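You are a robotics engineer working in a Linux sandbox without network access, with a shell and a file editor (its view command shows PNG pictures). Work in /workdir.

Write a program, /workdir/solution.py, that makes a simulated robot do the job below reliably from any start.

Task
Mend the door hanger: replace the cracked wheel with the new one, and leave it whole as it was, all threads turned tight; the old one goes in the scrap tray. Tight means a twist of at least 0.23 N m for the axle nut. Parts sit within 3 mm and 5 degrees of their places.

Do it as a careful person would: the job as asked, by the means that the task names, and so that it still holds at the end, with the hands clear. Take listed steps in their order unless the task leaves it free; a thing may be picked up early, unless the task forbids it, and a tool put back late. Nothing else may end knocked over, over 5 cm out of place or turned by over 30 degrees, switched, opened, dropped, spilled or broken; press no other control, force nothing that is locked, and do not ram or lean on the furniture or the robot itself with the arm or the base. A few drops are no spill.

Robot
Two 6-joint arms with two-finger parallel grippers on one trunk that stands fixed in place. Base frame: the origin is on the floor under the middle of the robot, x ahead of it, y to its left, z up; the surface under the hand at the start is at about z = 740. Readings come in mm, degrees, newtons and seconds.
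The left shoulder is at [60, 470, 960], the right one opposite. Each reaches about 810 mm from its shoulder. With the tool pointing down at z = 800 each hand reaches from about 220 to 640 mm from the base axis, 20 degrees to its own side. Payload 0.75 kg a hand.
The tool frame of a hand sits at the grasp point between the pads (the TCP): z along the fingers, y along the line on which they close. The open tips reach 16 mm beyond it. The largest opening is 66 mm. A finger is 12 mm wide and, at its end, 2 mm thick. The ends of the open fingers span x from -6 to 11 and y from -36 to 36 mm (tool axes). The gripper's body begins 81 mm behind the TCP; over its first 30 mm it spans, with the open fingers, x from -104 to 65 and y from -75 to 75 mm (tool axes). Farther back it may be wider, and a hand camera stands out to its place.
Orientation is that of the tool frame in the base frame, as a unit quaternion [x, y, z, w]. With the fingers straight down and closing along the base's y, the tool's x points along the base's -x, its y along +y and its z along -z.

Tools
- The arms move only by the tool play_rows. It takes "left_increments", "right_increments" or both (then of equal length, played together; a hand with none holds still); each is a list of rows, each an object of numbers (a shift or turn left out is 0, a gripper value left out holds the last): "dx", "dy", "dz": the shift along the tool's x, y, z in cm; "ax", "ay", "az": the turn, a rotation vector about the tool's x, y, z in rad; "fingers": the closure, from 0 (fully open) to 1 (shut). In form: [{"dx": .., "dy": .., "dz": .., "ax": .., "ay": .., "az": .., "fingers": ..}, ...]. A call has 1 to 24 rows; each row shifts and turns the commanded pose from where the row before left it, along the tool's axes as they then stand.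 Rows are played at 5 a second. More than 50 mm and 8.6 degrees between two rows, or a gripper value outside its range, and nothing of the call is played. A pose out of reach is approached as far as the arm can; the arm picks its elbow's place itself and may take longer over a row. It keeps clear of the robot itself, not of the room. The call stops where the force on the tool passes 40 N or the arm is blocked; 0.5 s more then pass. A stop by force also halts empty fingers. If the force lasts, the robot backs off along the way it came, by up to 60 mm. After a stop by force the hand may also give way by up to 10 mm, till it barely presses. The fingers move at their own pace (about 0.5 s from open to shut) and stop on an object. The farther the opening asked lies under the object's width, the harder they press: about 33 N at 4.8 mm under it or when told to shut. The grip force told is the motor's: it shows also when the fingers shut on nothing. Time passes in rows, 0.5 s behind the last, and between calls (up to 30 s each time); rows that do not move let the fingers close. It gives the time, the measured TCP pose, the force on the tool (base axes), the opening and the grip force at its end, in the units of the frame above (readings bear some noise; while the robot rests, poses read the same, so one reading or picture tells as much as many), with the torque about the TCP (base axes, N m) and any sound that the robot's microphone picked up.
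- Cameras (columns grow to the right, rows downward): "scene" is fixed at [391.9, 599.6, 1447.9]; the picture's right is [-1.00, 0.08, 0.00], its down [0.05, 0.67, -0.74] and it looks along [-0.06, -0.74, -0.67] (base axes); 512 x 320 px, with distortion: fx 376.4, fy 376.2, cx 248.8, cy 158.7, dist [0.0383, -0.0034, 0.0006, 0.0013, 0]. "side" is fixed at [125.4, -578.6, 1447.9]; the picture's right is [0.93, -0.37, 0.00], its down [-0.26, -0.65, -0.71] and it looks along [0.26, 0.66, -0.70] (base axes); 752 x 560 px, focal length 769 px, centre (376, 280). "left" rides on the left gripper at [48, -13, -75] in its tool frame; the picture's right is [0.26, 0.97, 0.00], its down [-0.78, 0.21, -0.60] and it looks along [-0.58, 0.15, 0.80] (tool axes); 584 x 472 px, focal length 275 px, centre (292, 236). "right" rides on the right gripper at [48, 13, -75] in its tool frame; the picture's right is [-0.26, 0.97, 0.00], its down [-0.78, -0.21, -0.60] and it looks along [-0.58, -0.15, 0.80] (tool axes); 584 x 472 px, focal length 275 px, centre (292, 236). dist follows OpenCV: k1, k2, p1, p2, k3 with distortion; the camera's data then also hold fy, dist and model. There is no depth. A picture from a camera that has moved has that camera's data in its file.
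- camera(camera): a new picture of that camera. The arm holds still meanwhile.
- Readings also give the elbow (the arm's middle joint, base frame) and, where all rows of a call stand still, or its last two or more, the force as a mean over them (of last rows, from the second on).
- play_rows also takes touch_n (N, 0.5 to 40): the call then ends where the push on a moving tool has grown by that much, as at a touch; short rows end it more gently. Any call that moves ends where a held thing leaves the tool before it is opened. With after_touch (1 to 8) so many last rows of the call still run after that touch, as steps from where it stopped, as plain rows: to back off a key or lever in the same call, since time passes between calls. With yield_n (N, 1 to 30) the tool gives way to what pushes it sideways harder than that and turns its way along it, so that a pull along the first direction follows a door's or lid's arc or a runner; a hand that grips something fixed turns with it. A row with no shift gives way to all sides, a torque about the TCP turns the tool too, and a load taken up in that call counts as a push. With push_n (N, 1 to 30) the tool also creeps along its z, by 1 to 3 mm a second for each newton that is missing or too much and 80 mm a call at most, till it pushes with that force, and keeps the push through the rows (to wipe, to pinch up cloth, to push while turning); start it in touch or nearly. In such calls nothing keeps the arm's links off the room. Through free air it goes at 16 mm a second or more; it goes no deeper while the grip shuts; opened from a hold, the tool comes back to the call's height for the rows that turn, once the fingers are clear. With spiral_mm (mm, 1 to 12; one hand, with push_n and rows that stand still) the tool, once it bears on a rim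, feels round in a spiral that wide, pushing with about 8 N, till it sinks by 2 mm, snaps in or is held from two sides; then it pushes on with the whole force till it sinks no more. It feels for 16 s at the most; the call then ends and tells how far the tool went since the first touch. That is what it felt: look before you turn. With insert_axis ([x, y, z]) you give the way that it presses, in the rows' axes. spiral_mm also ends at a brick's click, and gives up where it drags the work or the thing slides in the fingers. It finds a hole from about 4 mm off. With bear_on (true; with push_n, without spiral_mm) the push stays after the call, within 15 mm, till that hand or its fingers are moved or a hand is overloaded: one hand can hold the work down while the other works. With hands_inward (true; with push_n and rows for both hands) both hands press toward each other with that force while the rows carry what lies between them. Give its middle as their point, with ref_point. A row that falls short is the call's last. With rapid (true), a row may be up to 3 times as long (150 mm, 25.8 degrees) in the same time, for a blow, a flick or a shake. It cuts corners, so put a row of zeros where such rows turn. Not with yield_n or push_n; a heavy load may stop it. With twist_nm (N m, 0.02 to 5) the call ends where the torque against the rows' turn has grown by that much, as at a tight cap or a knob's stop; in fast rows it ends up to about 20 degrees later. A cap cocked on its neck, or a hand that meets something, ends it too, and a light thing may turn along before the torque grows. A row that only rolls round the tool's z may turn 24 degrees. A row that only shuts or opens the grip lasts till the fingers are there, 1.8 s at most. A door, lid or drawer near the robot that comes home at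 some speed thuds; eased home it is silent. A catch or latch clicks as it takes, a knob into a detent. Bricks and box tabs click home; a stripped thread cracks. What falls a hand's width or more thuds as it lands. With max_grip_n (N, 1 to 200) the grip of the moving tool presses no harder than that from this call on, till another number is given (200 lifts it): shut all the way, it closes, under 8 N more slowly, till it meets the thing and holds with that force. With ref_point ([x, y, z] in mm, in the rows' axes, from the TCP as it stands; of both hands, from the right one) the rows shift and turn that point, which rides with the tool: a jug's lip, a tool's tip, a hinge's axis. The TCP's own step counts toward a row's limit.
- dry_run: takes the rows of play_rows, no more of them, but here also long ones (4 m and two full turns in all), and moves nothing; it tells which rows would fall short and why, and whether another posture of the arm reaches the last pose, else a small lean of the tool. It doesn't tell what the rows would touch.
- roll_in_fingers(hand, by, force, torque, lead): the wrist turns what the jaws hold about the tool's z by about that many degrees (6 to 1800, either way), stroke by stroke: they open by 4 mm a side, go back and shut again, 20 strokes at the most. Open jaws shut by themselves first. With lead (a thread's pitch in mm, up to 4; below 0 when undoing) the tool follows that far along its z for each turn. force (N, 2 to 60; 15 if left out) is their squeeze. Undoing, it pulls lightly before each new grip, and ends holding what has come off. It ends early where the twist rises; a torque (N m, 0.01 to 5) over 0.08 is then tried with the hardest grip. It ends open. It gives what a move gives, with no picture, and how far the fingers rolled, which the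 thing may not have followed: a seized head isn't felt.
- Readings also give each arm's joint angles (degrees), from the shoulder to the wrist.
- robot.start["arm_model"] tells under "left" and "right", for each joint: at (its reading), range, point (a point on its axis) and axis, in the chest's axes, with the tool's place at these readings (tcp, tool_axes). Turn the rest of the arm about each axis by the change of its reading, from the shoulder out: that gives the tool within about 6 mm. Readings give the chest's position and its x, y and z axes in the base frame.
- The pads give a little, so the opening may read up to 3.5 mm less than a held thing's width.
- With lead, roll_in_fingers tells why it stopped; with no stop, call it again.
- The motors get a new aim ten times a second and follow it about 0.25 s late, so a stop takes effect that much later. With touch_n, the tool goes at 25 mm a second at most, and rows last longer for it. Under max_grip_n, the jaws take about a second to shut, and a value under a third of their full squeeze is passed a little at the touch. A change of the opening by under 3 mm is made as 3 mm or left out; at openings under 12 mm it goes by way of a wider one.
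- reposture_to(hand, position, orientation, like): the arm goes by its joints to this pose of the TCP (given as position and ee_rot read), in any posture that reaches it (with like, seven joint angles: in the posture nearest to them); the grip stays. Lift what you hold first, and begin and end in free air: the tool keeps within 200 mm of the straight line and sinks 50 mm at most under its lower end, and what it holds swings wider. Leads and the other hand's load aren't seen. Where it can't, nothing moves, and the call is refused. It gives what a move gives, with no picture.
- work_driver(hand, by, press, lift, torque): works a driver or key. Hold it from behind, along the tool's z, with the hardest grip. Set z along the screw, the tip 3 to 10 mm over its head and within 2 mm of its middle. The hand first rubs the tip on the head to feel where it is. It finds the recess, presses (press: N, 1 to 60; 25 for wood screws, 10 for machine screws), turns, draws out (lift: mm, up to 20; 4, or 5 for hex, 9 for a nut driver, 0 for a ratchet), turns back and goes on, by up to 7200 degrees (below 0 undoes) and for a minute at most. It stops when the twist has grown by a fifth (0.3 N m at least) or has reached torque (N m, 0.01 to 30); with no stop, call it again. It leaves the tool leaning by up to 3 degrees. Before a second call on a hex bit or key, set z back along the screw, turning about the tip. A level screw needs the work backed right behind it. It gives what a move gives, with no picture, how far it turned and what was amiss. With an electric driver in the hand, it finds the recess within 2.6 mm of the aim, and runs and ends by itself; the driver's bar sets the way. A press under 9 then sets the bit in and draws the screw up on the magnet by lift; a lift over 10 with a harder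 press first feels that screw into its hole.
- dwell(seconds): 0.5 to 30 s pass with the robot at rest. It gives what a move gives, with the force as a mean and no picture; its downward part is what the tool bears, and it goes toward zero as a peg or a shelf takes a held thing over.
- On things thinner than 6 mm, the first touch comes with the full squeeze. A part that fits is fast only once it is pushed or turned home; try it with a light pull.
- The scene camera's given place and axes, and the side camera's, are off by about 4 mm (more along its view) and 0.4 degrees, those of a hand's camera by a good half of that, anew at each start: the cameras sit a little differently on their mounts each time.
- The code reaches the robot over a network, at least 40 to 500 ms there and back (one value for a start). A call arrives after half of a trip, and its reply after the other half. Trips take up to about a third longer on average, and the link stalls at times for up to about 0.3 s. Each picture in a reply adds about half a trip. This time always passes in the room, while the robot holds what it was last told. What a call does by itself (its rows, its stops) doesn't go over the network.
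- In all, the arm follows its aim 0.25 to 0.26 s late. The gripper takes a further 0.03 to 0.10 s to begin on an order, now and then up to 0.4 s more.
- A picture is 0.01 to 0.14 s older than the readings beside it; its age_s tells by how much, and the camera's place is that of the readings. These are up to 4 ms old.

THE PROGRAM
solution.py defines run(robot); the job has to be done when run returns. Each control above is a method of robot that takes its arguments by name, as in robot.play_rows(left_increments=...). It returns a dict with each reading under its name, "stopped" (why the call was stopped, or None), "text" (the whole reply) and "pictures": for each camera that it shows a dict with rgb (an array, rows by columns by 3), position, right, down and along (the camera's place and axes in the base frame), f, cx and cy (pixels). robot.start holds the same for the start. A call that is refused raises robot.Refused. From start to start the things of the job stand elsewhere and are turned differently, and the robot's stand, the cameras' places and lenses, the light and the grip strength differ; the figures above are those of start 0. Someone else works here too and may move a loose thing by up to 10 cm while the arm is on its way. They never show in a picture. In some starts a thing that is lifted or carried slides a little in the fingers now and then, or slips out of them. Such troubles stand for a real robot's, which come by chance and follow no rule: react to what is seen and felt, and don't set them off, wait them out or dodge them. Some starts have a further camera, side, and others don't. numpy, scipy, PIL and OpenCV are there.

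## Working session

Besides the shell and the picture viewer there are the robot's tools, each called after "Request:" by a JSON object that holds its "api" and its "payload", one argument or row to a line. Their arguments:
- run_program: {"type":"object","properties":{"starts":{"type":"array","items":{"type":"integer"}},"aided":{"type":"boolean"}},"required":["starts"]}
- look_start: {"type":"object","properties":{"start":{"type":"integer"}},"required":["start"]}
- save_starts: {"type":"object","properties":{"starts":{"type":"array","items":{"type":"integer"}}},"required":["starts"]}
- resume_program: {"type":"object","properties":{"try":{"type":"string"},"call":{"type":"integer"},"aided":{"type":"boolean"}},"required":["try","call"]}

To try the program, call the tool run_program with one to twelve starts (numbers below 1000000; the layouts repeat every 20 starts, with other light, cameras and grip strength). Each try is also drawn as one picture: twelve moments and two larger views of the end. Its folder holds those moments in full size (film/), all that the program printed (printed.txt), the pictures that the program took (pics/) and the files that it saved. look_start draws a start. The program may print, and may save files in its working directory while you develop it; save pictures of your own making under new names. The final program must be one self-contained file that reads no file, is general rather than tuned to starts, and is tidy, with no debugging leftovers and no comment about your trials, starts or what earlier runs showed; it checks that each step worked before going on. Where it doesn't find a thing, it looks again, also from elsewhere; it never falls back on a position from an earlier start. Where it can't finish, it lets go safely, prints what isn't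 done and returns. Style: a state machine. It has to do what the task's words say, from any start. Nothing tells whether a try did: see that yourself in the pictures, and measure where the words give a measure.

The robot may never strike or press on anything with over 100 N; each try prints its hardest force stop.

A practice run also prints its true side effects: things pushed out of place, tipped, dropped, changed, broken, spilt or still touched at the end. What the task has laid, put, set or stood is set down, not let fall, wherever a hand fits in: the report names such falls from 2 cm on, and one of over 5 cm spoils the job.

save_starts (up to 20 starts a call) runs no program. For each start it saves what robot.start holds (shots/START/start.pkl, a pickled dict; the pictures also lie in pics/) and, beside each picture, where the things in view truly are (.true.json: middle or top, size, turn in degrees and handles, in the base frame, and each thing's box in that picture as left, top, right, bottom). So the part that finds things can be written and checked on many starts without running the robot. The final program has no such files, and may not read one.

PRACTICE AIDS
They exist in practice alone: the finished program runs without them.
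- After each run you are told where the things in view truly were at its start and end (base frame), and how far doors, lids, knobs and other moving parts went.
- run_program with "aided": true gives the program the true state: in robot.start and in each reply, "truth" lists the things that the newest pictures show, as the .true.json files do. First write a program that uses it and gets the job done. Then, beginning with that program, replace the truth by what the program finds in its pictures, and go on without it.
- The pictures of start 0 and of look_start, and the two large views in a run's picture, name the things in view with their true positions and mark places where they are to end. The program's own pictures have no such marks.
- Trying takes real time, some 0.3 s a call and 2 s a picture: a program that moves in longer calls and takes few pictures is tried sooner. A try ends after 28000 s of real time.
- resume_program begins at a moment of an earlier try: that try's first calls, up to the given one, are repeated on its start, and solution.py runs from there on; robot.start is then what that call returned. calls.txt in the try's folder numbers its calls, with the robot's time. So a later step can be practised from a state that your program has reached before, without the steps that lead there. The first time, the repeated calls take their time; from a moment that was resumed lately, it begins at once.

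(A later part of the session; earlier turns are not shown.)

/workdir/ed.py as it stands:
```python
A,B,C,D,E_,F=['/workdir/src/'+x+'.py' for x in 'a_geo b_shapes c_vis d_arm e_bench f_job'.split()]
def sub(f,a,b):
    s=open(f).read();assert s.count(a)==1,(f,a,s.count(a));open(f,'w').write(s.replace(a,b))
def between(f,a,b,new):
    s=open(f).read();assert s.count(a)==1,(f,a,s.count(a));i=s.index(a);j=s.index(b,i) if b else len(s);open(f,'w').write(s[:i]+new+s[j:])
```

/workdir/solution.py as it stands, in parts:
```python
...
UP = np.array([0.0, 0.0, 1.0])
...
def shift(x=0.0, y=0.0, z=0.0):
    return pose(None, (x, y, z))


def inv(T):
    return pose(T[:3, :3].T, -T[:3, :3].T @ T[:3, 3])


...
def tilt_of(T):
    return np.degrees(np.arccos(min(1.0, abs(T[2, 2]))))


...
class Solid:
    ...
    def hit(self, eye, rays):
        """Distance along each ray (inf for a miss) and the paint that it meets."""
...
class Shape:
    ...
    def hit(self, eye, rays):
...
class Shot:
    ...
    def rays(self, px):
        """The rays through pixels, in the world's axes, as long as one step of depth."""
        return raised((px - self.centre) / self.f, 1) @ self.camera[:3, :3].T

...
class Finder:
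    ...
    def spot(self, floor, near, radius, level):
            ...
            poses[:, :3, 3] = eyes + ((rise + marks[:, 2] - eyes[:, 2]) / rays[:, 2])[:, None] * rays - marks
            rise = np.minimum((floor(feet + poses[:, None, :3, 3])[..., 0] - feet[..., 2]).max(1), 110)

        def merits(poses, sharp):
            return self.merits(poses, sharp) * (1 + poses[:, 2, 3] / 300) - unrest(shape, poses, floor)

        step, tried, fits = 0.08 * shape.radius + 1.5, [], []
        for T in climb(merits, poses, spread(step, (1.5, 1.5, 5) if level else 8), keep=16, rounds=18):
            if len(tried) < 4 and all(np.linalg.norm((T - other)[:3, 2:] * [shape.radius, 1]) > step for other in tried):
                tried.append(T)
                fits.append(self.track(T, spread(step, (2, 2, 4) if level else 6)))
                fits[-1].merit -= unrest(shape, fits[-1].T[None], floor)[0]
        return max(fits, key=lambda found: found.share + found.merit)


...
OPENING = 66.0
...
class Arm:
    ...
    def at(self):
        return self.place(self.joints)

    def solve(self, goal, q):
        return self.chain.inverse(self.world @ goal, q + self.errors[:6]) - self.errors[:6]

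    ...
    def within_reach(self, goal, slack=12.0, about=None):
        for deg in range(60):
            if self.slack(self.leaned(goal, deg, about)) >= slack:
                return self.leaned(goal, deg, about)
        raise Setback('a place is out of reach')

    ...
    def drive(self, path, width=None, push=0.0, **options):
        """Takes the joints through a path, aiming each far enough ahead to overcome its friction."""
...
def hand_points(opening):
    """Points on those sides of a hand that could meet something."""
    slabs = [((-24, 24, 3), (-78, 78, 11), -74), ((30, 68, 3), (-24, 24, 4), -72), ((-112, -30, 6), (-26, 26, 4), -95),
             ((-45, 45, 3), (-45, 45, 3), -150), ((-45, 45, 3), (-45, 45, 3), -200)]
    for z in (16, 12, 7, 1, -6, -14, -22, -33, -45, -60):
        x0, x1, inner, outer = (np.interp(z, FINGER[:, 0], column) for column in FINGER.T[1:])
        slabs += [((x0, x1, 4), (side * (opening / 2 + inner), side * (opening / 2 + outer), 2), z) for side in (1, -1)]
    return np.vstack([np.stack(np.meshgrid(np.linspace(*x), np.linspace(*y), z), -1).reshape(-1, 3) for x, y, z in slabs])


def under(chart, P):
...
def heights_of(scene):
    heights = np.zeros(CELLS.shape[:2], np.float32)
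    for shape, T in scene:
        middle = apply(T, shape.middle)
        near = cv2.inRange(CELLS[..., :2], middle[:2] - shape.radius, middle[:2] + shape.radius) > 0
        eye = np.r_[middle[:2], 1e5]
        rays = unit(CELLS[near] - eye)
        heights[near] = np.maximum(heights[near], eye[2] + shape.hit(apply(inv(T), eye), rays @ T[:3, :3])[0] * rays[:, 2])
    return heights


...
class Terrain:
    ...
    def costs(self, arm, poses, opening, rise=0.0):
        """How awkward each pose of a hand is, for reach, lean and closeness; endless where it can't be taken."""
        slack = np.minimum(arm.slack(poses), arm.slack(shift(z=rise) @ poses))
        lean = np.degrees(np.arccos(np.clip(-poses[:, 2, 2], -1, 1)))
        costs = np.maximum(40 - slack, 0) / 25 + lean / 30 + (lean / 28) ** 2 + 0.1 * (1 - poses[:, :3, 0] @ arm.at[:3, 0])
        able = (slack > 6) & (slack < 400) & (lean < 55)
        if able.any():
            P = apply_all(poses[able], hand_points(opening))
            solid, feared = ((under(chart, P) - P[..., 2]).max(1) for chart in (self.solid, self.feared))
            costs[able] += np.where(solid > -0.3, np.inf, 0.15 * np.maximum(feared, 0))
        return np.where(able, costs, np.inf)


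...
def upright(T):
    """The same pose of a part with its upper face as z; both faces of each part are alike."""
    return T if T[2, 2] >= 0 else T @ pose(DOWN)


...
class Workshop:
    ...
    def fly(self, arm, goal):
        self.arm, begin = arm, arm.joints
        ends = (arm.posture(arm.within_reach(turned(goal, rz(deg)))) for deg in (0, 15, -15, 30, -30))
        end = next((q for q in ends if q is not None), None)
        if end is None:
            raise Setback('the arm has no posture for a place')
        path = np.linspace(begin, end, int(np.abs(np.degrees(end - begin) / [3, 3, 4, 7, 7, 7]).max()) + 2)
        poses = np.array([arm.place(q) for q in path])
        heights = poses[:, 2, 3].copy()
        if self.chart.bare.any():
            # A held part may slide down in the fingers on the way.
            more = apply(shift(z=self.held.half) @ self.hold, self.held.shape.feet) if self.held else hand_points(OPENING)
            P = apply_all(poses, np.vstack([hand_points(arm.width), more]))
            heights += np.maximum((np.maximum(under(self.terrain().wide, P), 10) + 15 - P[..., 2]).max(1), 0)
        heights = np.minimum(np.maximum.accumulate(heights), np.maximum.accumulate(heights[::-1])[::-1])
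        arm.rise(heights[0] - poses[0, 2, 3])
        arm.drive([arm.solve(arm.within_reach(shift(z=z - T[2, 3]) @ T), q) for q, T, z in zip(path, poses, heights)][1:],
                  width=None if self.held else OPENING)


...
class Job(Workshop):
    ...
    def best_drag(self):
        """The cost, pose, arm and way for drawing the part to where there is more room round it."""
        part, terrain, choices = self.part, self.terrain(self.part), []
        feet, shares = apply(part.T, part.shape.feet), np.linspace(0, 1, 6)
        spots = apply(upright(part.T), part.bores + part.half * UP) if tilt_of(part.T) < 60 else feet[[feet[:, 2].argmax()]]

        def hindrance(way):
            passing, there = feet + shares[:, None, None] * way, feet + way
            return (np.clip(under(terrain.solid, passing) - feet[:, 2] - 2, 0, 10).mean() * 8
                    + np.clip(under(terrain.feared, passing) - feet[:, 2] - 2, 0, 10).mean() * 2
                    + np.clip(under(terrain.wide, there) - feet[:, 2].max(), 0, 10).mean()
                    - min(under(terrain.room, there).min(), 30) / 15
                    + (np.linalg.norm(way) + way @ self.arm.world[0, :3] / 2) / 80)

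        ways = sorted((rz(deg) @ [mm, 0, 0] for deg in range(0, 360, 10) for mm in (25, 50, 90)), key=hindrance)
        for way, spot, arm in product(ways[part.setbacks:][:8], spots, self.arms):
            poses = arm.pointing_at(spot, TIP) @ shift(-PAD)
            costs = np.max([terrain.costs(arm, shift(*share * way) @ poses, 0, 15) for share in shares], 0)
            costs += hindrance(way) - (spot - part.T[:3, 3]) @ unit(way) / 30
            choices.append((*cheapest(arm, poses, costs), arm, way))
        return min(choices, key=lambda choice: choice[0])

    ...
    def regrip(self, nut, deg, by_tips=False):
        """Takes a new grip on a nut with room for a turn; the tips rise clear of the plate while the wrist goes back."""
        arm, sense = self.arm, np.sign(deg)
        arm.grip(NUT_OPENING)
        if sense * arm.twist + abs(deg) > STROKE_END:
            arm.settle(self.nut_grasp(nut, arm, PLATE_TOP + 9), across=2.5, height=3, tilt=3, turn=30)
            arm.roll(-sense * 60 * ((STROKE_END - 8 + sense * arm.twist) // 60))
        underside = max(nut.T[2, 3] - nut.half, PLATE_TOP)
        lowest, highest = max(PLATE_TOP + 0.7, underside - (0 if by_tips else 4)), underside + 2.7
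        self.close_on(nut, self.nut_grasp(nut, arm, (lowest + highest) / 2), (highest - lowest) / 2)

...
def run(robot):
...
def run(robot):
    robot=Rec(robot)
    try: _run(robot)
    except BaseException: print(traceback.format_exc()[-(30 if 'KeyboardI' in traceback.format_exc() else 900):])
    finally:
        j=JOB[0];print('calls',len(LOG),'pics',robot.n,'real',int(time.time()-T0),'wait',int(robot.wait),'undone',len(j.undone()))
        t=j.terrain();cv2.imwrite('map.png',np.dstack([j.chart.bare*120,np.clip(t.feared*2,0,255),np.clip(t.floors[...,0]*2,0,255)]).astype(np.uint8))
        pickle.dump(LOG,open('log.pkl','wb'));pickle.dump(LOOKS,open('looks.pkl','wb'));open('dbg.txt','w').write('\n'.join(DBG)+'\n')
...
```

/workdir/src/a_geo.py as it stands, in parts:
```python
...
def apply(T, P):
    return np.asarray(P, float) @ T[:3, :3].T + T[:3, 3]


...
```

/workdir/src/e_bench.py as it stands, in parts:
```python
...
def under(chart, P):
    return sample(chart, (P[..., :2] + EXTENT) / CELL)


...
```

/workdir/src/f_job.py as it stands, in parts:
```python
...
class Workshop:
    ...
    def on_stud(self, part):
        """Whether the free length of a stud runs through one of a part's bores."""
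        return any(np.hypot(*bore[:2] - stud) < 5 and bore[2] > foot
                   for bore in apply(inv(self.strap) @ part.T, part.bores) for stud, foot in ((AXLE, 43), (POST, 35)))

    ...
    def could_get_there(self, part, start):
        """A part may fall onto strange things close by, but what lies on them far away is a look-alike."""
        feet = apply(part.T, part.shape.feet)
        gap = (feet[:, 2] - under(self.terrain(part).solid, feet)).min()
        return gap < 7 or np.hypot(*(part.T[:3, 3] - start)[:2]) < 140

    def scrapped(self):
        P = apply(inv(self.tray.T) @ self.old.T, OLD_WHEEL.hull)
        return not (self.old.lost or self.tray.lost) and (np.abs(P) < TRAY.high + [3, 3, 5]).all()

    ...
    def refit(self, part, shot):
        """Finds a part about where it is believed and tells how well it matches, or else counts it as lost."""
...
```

```bash
cd /workdir && python3 - <<'EOF'
from ed import *
between(F,"    def could_get_there(self, part, start):","    def scrapped(self):",'''    def credence(self, part, start):
        """How believable it is that a part got to where it was found; below zero for a look-alike.

        A part may fall onto strange things close by, but far away it can only have rolled over the bench.
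        """
        terrain, feet = self.terrain(part), apply(part.T, part.shape.feet)
        if (feet[:, 2] - under(terrain.solid, feet)).min() > 7 and np.hypot(*(part.T[:3, 3] - start)[:2]) > 140:
            return -1.0
        return 1 - under(terrain.clutter, feet).mean() / 3

''')
between(F,"                match = self.refit(part, closer) if closer else 0.0\n","                part.lost = True\n        match, T",'''                match = self.refit(part, closer) if closer else 0.0
                credence = 1.0 if is_tray else self.credence(part, near)
                # Small parts are easily mistaken, so a poor match counts only where no better one turns up.
                if credence > 0 and match > (1.55 if part.shape.radius < 20 and not self.on_stud(part) else 0):
                    return 'choose'
                doubtful.append((match * credence, part.T))
''')
EOF
cat src/a_geo.py src/b_shapes.py; awk 'length>120{print FILENAME":"FNR": "length}' src/*.py
```

```text
from contextlib import suppress
from itertools import product, takewhile

import cv2
import numpy as np
from scipy.spatial.transform import Rotation

# ---------------------------------------------------------------- geometry

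UP = np.array([0.0, 0.0, 1.0])


def rot(v):
    return Rotation.from_rotvec(v).as_matrix()


def rotvec(R):
    return Rotation.from_matrix(R).as_rotvec()


def rz(deg):
    return rot([0, 0, np.radians(deg)])


def pose(R=None, p=(0, 0, 0)):
    T = np.eye(4)
    if R is not None:
        T[:3, :3] = R
    T[:3, 3] = p
    return T


def shift(x=0.0, y=0.0, z=0.0):
    return pose(None, (x, y, z))


def inv(T):
    return pose(T[:3, :3].T, -T[:3, :3].T @ T[:3, 3])


def apply(T, P):
    return np.asarray(P, float) @ T[:3, :3].T + T[:3, 3]


def nudge(d):
    """The pose of a small motion: a shift in mm and a rotation vector."""
    return pose(rot(d[3:]), d[:3])


def motion(T):
    return np.r_[T[:3, 3], rotvec(T[:3, :3])]


def adjoint(T):
    """Carries a small motion from the frame T into the frame that T is given in."""
    R = T[:3, :3]
    return np.block([[R, np.cross(T[:3, 3], R.T).T], [np.zeros((3, 3)), R]])


def spread(mm, deg):
    """Covariance of a pose from its standard deviations."""
    return np.diag(np.r_[np.broadcast_to(mm, 3), np.radians(np.broadcast_to(deg, 3))] ** 2)


def unit(v):
    return v / (np.linalg.norm(v, axis=-1, keepdims=True) + 1e-12)


def turn_onto(a, b):
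    """The rotation vector that takes one direction onto another."""
    axis = np.cross(a, b)
    return unit(axis) * np.arctan2(np.linalg.norm(axis), np.dot(a, b))


def turned(T, R, about=None):
    """A pose turned about a point, by default about its own origin."""
    about = T[:3, 3] if about is None else np.asarray(about, float)
    return pose(R, about - R @ about) @ T


def tilt_of(T):
    return np.degrees(np.arccos(min(1.0, abs(T[2, 2]))))


def yaw_of(T):
    return np.degrees(np.arctan2(-T[0, 1], T[1, 1]))


def levelled(T):
    """The pose brought down flat onto the bench."""
    return pose(rz(yaw_of(T)), T[:3, 3] * [1, 1, 0])


def wrap(deg, period=360.0):
    return (deg + period / 2) % period - period / 2


# ---------------------------------------------------------------- shapes

# Each material's rough colour in the light and in the shade, and how far its brightness and hue may stray.
PAINTS = {
    'table': ((130, 142, 122), (95, 104, 89), 0.15, 0.08),
    'wood': ((166, 131, 85), (71, 56, 32), 0.15, 0.13),
    'dark': ((61, 61, 57), (25, 24, 21), 0.12, 0.11),
    'steel': ((156, 161, 154), (44, 45, 40), 0.25, 0.11),
    'brass': ((165, 130, 47), (75, 59, 21), 0.25, 0.17),
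    'yellow': ((148, 125, 60), (78, 64, 25), 0.15, 0.13),
    'white': ((218, 219, 206), (92, 90, 79), 0.1, 0.08),
    'red': ((160, 75, 66), (70, 21, 16), 0.2, 0.45),
}
PAINT_INDEX = {name: 2 * i for i, name in enumerate(PAINTS)}
TONE_AXES = np.array([[0.25, 2.0, 0.0], [0.3, -2.0, 1.2], [0.1, 0.0, -1.2]], np.float32)


def tone(rgb):
    """Log brightness and two log colour ratios."""
    return np.log(np.asarray(rgb, np.float32) + 14) @ TONE_AXES


TONES = tone([colour for paint in PAINTS.values() for colour in paint[:2]])


def likeness(tones, paint):
    """From 0 to 1, how much each tone looks like a paint."""
    leeway, stray = list(PAINTS.values())[paint // 2][2:]
    light, shade = TONES[paint], TONES[paint + 1]
    miss = tones - shade - np.clip((tones[..., :1] - shade[0]) / (light[0] - shade[0]), 0, 1) * (light - shade)
    return np.exp(-0.5 * ((np.maximum(np.abs(miss[..., 0]) - leeway, 0) / 0.1) ** 2
                          + (miss[..., 1] ** 2 + miss[..., 2] ** 2) / stray ** 2))


def circle(at, radius, step):
    """Points round a circle and the directions along it."""
    a = np.linspace(0, 2 * np.pi, max(10, int(2 * np.pi * radius / step)), endpoint=False)
    return at + radius * np.c_[np.cos(a), np.sin(a)], np.c_[-np.sin(a), np.cos(a)]


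def chord(origin, flat, radius):
    """Where level rays enter and leave a circle about zero."""
    a, b = (flat ** 2).sum(1) + 1e-12, flat @ origin
    disc = b * b - a * (origin @ origin - radius ** 2)
    root = np.sqrt(np.maximum(disc, 0))
    return np.where(disc > 0, (-b - root) / a, np.inf), (-b + root) / a


def raised(flat, z):
    return np.c_[flat, np.full(len(flat), z)]


def box(x0, x1, y0, y1):
    return [(x0, y0), (x1, y0), (x1, y1), (x0, y1)]


class Solid:
    """An upright cylinder (radius) or convex prism (corners, anticlockwise), with bores and painted rings."""

    def __init__(self, paint, z0, z1, radius=None, corners=None, at=(0, 0), rims='tbs', bores=(), rings=()):
        self.paint, self.z0, self.z1, self.radius, self.rims = PAINT_INDEX[paint], z0, z1, radius, rims
        self.at, self.bores, self.rings = np.array(at, float), np.reshape(bores, (-1, 3)), rings
        if radius is None:
            self.corners = np.array(corners, float) + self.at
            along = unit(np.roll(self.corners, -1, 0) - self.corners)
            self.normals = np.c_[along[:, 1], -along[:, 0]]
            self.offsets = (self.normals * self.corners).sum(1)

    def hit(self, eye, rays):
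        """Distance along each ray (inf for a miss) and the paint that it meets."""
        dz = np.where(np.abs(rays[:, 2]) < 1e-9, 1e-9, rays[:, 2])
        za, zb = (self.z0 - eye[2]) / dz, (self.z1 - eye[2]) / dz
        near, far, flat = np.minimum(za, zb), np.maximum(za, zb), rays[:, :2]
        if self.radius is None:
            rate = flat @ self.normals.T
            rate = np.where(np.abs(rate) < 1e-9, 1e-9, rate)
            t = (self.offsets - self.normals @ eye[:2]) / rate
            enter, leave = np.where(rate < 0, t, -np.inf).max(1), np.where(rate > 0, t, np.inf).min(1)
        else:
            enter, leave = chord(eye[:2] - self.at, flat, self.radius)
        t, on_face = np.maximum(enter, near), enter <= near
        paint, spot = np.full(len(rays), self.paint), eye[:2] + near[:, None] * flat
        for radius, name in self.rings:
            paint[on_face & (np.hypot(*(spot - self.at).T) < radius)] = PAINT_INDEX[name]
        for bore in self.bores:
            inside = on_face & (np.hypot(*(spot - bore[:2]).T) < bore[2])
            t, on_face = np.where(inside, chord(eye[:2] - bore[:2], flat, bore[2])[1], t), on_face & ~inside
        return np.where((t <= np.minimum(leave, far)) & (t > 0), t, np.inf), paint + ~on_face

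    def rim(self, step):
        if self.radius is not None:
            return circle(self.at, self.radius, step)
        ends = np.roll(self.corners, -1, 0)
        counts = np.maximum(2, np.linalg.norm(ends - self.corners, axis=1) // step).astype(int)
        points = [a + np.outer((np.arange(n) + 0.8) / (n + 0.6), b - a) for a, b, n in zip(self.corners, ends, counts)]
        return np.vstack(points), np.repeat(unit(ends - self.corners), counts, 0)

    def creases(self, step):
        """Points of the level edges, the directions along them, and the normals of the faces that meet there."""
        lines = ([self.rim(step)] + [circle(bore[:2], bore[2], step) for bore in self.bores]
                 + [circle(self.at, radius, step) for radius, _ in self.rings])
        found = [np.zeros((0, 4, 3))]
        for mark, z, sense in (('t', self.z1, 1), ('b', self.z0, -1)):
            for index, (points, ways) in enumerate(lines if mark in self.rims else []):
                face = raised(0 * points, sense)
                side = face if index else raised(ways[:, ::-1] * [1, -1], 0)
                found.append(np.stack([raised(points, z), raised(ways, 0), face, side], 1))
        return np.vstack(found)

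    def edges(self, eye, step):
        """Points and directions along all edges, with the upright ones as the eye sees them."""
        found = [self.creases(step)[:, :2]]
        if 's' in self.rims:
            if self.radius is None:
                posts = self.corners
            else:
                o = eye[:2] - self.at
                a = np.arctan2(o[1], o[0]) + np.arccos(min(1.0, self.radius / (np.hypot(*o) + 1e-9))) * np.r_[1, -1]
                posts = self.at + self.radius * np.c_[np.cos(a), np.sin(a)]
            for z in np.arange(self.z0 + step, self.z1 - step / 2, 1.5 * step):
                found.append(np.stack([raised(posts, z), raised(0 * posts, 1)], 1))
        return np.vstack(found)


class Wall(Solid):
    """A prism with a rounded top, of which only the edge over its first side shows clearly."""

    def creases(self, step):
        found = super().creases(step)
        return found[found[:, 3, :2] @ self.normals[0] > 0.99]


class Shape:
    """Solids that belong together, with a thin sample of their faces and edges."""

    def __init__(self, solids, step):
        self.solids, self.step = solids, step
        self.creases = np.vstack([s.creases(step) for s in solids])
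        self.hull = np.vstack([raised(s.rim(min(step, 4))[0], z) for s in solids for z in (s.z0, s.z1)])
        self.low, self.high = self.hull.min(0), self.hull.max(0)
        self.middle = (self.low + self.high) / 2
        self.radius = np.linalg.norm(self.hull - self.middle, axis=1).max() + 1
        half = (self.high - self.middle)[:2] // step + 0.5
        grid = np.stack(np.meshgrid(*[np.arange(-n, n + 1) * step for n in half]), -1).reshape(-1, 2) + self.middle[:2]
        patches = []
        for sense in (1, -1):
            eye = sense * 1e5 * UP
            rays = unit(raised(grid, 0) - eye)
            t, paint = self.hit(eye, rays)
            met = np.isfinite(t)
            patches.append(np.c_[eye + t[met, None] * rays[met], raised(0 * grid[met], sense),
                                 np.ones(met.sum()), paint[met]])
        for s in solids:
            if 's' in s.rims:
                points, ways = s.rim(step)
                area = np.linalg.norm(points - np.roll(points, 1, 0), axis=1).mean() * (s.z1 - s.z0) / step ** 2
                patches.append(np.c_[raised(points, (s.z0 + s.z1) / 2), raised(ways[:, ::-1] * [1, -1], 0),
                                     np.tile([area, s.paint], (len(points), 1))])
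        skin = np.vstack(patches)
        self.skin, self.normals, self.areas = skin[:, :3], skin[:, 3:6], skin[:, 6] / len(patches[0])
        self.paints = skin[:, 7].astype(int) // 2 * 2
        self.feet = np.vstack([self.hull[::1 + len(self.hull) // 60], self.skin[::1 + len(self.skin) // 30]])

    def hit(self, eye, rays):
        depth, paint = np.full(len(rays), np.inf), np.zeros(len(rays), int)
        near = np.flatnonzero(np.linalg.norm(np.cross(unit(rays), self.middle - eye), axis=1) < self.radius)
        for solid in self.solids if len(near) else []:
            t, p = solid.hit(eye, rays[near])
            paint[near], depth[near] = np.where(t < depth[near], p, paint[near]), np.minimum(t, depth[near])
        return depth, paint


# The world's frame lies on the bench under the axle, with y along the strap. A loose part's frame lies in its middle.
AXLE, POST = (0.0, 0.0), (0.0, -64.0)
SHOULDER, PLATE_TOP, STUD_TOP, PITCH, TRAY_FLOOR = 74.0, 82.0, 91.0, 1.5, 4.0


def block_solids():
    return ([Solid('wood', 0, 29.0, corners=box(-39.65, 39.65, -94.7, 199.6))]
            + [Solid('steel', 29, 46, 3.9, at=(0, y), rims='t') for y in (75, 165)]
            + [Solid('steel', 29, 30.1, 3.95, at=(x, y), rims='t') for x in (-30, 30) for y in (-80, 185)])


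def strap_solids():
    """The strap with its two studs and the collar under the wheel."""
    return ([Solid('dark', 29.0, 34.4, corners=box(-19.9, 19.9, -85, 190)),
             Solid('brass', 35, 42.8, 12.9, rims='t'),
             Solid('steel', 35, SHOULDER - 0.5, 7.45, at=AXLE, rims='ts'),
             Solid('steel', 35, SHOULDER - 0.5, 8.45, at=POST, rims='ts')]
            + [Solid('steel', 73, STUD_TOP - 1.2, 4.6, at=at, rims='ts') for at in (AXLE, POST)])


def wheel_solids(paint, z=0.0):
    hub = dict(bores=[(0, 0, 7.9)], rings=((17.4, 'steel'), (15.2, 'dark'), (11.2, 'steel')))
    return [Solid(paint, z + 6, z + 10.2, 27.9, rims='ts', bores=hub['bores']),
            Solid(paint, z - 10.2, z - 6, 27.9, rims='bs', bores=hub['bores']),
            Solid(paint, z - 11, z + 11, 22.5, **hub)]


def collar_solids(z=0.0):
    return [Solid('brass', z - 3.8, z + 3.8, 12.9, bores=[(0, 0, 8.0)])]


def plate_solids(y=0.0, z=0.0):
    return [Solid('dark', z - 3.6, z + 3.8, corners=box(-17.7, 17.7, -49.7, 49.7), at=(0, y),
                  bores=[(0, y - 32, 5.9), (0, y + 32, 5.9)])]


def nut_solids(y=0.0, z=0.0):
    corners = [9.85 * np.array([np.cos(a), np.sin(a)]) for a in np.radians(np.arange(0, 360, 60))]
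    return [Solid('steel', z - 4, z + 4, corners=corners, at=(0, y), bores=[(0, y, 5.3)])]


def tray_solids():
    def outline(inset):
        return np.array([middle + (10 - inset) * rz(90 * index + deg)[:2, 0]
                         for index, middle in enumerate(box(-45, 45, -40, 40)) for deg in (180, 225, 270)])

    outer, inner = outline(0), outline(3.5)
    return [Solid('red', 0, TRAY_FLOOR, corners=outline(1.5), rims='b')] + [
        Wall('red', TRAY_FLOOR, 27, corners=[outer[i - 1], outer[i], inner[i], inner[i - 1]], rims='t')
        for i in range(len(outer))]


BLOCK, STRAP, TRAY = Shape(block_solids(), 14), Shape(strap_solids(), 12), Shape(tray_solids(), 14)
OLD_WHEEL, NEW_WHEEL = Shape(wheel_solids('yellow'), 7), Shape(wheel_solids('white'), 7)
COLLAR, PLATE, NUT = Shape(collar_solids(), 4), Shape(plate_solids(), 8.5), Shape(nut_solids(), 3)
HANGER = Shape(block_solids() + strap_solids() + wheel_solids('yellow', 54) + collar_solids(69)
               + plate_solids(-32, 78) + nut_solids(0, 86) + nut_solids(-64, 86), 12)
src/c_vis.py:308: 121
src/e_bench.py:20: 122
src/e_bench.py:38: 123
src/e_bench.py:97: 123
src/f_job.py:188: 122
src/f_job.py:193: 122
src/f_job.py:297: 124
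src/f_job.py:599: 121
```

```bash
cd /workdir && python3 - <<'EOF'
from ed import *
sub(A,"from contextlib import suppress\n",'''"""Mends the door hanger: takes it apart down to the cracked wheel, scraps that, and builds it up with the new one.

Models of the parts are matched to the hand cameras' pictures, and the block under the hanger shows each soft arm
where it truly is. The states of the job are methods of Job; run() steps through them. Lengths are in millimetres.
"""
from contextlib import suppress
''')
sub(C,"""            if len(tried) < 4 and all(np.linalg.norm((T - other)[:3, 2:] * [shape.radius, 1]) > step for other in tried):
""","""            fresh = all(np.linalg.norm((T - other)[:3, 2:] * [shape.radius, 1]) > step for other in tried)
            if fresh and len(tried) < 4:
""")
sub(E_,"""    return np.vstack([np.stack(np.meshgrid(np.linspace(*x), np.linspace(*y), z), -1).reshape(-1, 3) for x, y, z in slabs])
""","""    return np.vstack([np.stack(np.meshgrid(np.linspace(*x), np.linspace(*y), z), -1).reshape(-1, 3)
                      for x, y, z in slabs])
""")
sub(E_,"""        heights[near] = np.maximum(heights[near], eye[2] + shape.hit(apply(inv(T), eye), rays @ T[:3, :3])[0] * rays[:, 2])
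""","""        depth = shape.hit(apply(inv(T), eye), rays @ T[:3, :3])[0]
        heights[near] = np.maximum(heights[near], eye[2] + depth * rays[:, 2])
""")
sub(E_,"""        costs = np.maximum(40 - slack, 0) / 25 + lean / 30 + (lean / 28) ** 2 + 0.1 * (1 - poses[:, :3, 0] @ arm.at[:3, 0])
""","""        turning = 1 - poses[:, :3, 0] @ arm.at[:3, 0]
        costs = np.maximum(40 - slack, 0) / 25 + lean / 30 + (lean / 28) ** 2 + 0.1 * turning
""")
sub(F,"""            more = apply(shift(z=self.held.half) @ self.hold, self.held.shape.feet) if self.held else hand_points(OPENING)
""","""            more = apply(shift(z=part.half) @ self.hold, part.shape.feet) if part else hand_points(OPENING)
""")
sub(F,"        self.arm, begin = arm, arm.joints\n","        self.arm, begin, part = arm, arm.joints, self.held\n")
sub(F,"""        arm.drive([arm.solve(arm.within_reach(shift(z=z - T[2, 3]) @ T), q) for q, T, z in zip(path, poses, heights)][1:],
                  width=None if self.held else OPENING)
""","""        poses[:, 2, 3] = heights
        path = [arm.solve(arm.within_reach(T), q) for q, T in zip(path, poses)]
        arm.drive(path[1:], width=None if part else OPENING)
""")
sub(F,"""        spots = apply(upright(part.T), part.bores + part.half * UP) if tilt_of(part.T) < 60 else feet[[feet[:, 2].argmax()]]
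""","""        mouths = apply(upright(part.T), part.bores + part.half * UP)
        spots = mouths if tilt_of(part.T) < 60 else feet[[feet[:, 2].argmax()]]
""")
sub(F,"Takes a new grip on a nut with room for a turn; the tips rise clear of the plate while the wrist goes back.","Takes a new grip on a nut with room for a turn; the tips rise clear of the plate as the wrist goes back.")
EOF
awk 'length>120{print FILENAME":"FNR": "length}' src/*.py; cp -r src old/src_036; cat src/[a-z]_*.py > solution.py; python3 -c "import solution"; python3 -m pyflakes solution.py 2>&1 | head; wc solution.py
```

```text
python3.13: No module named pyflakes
 1908 11645 93587 solution.py
```

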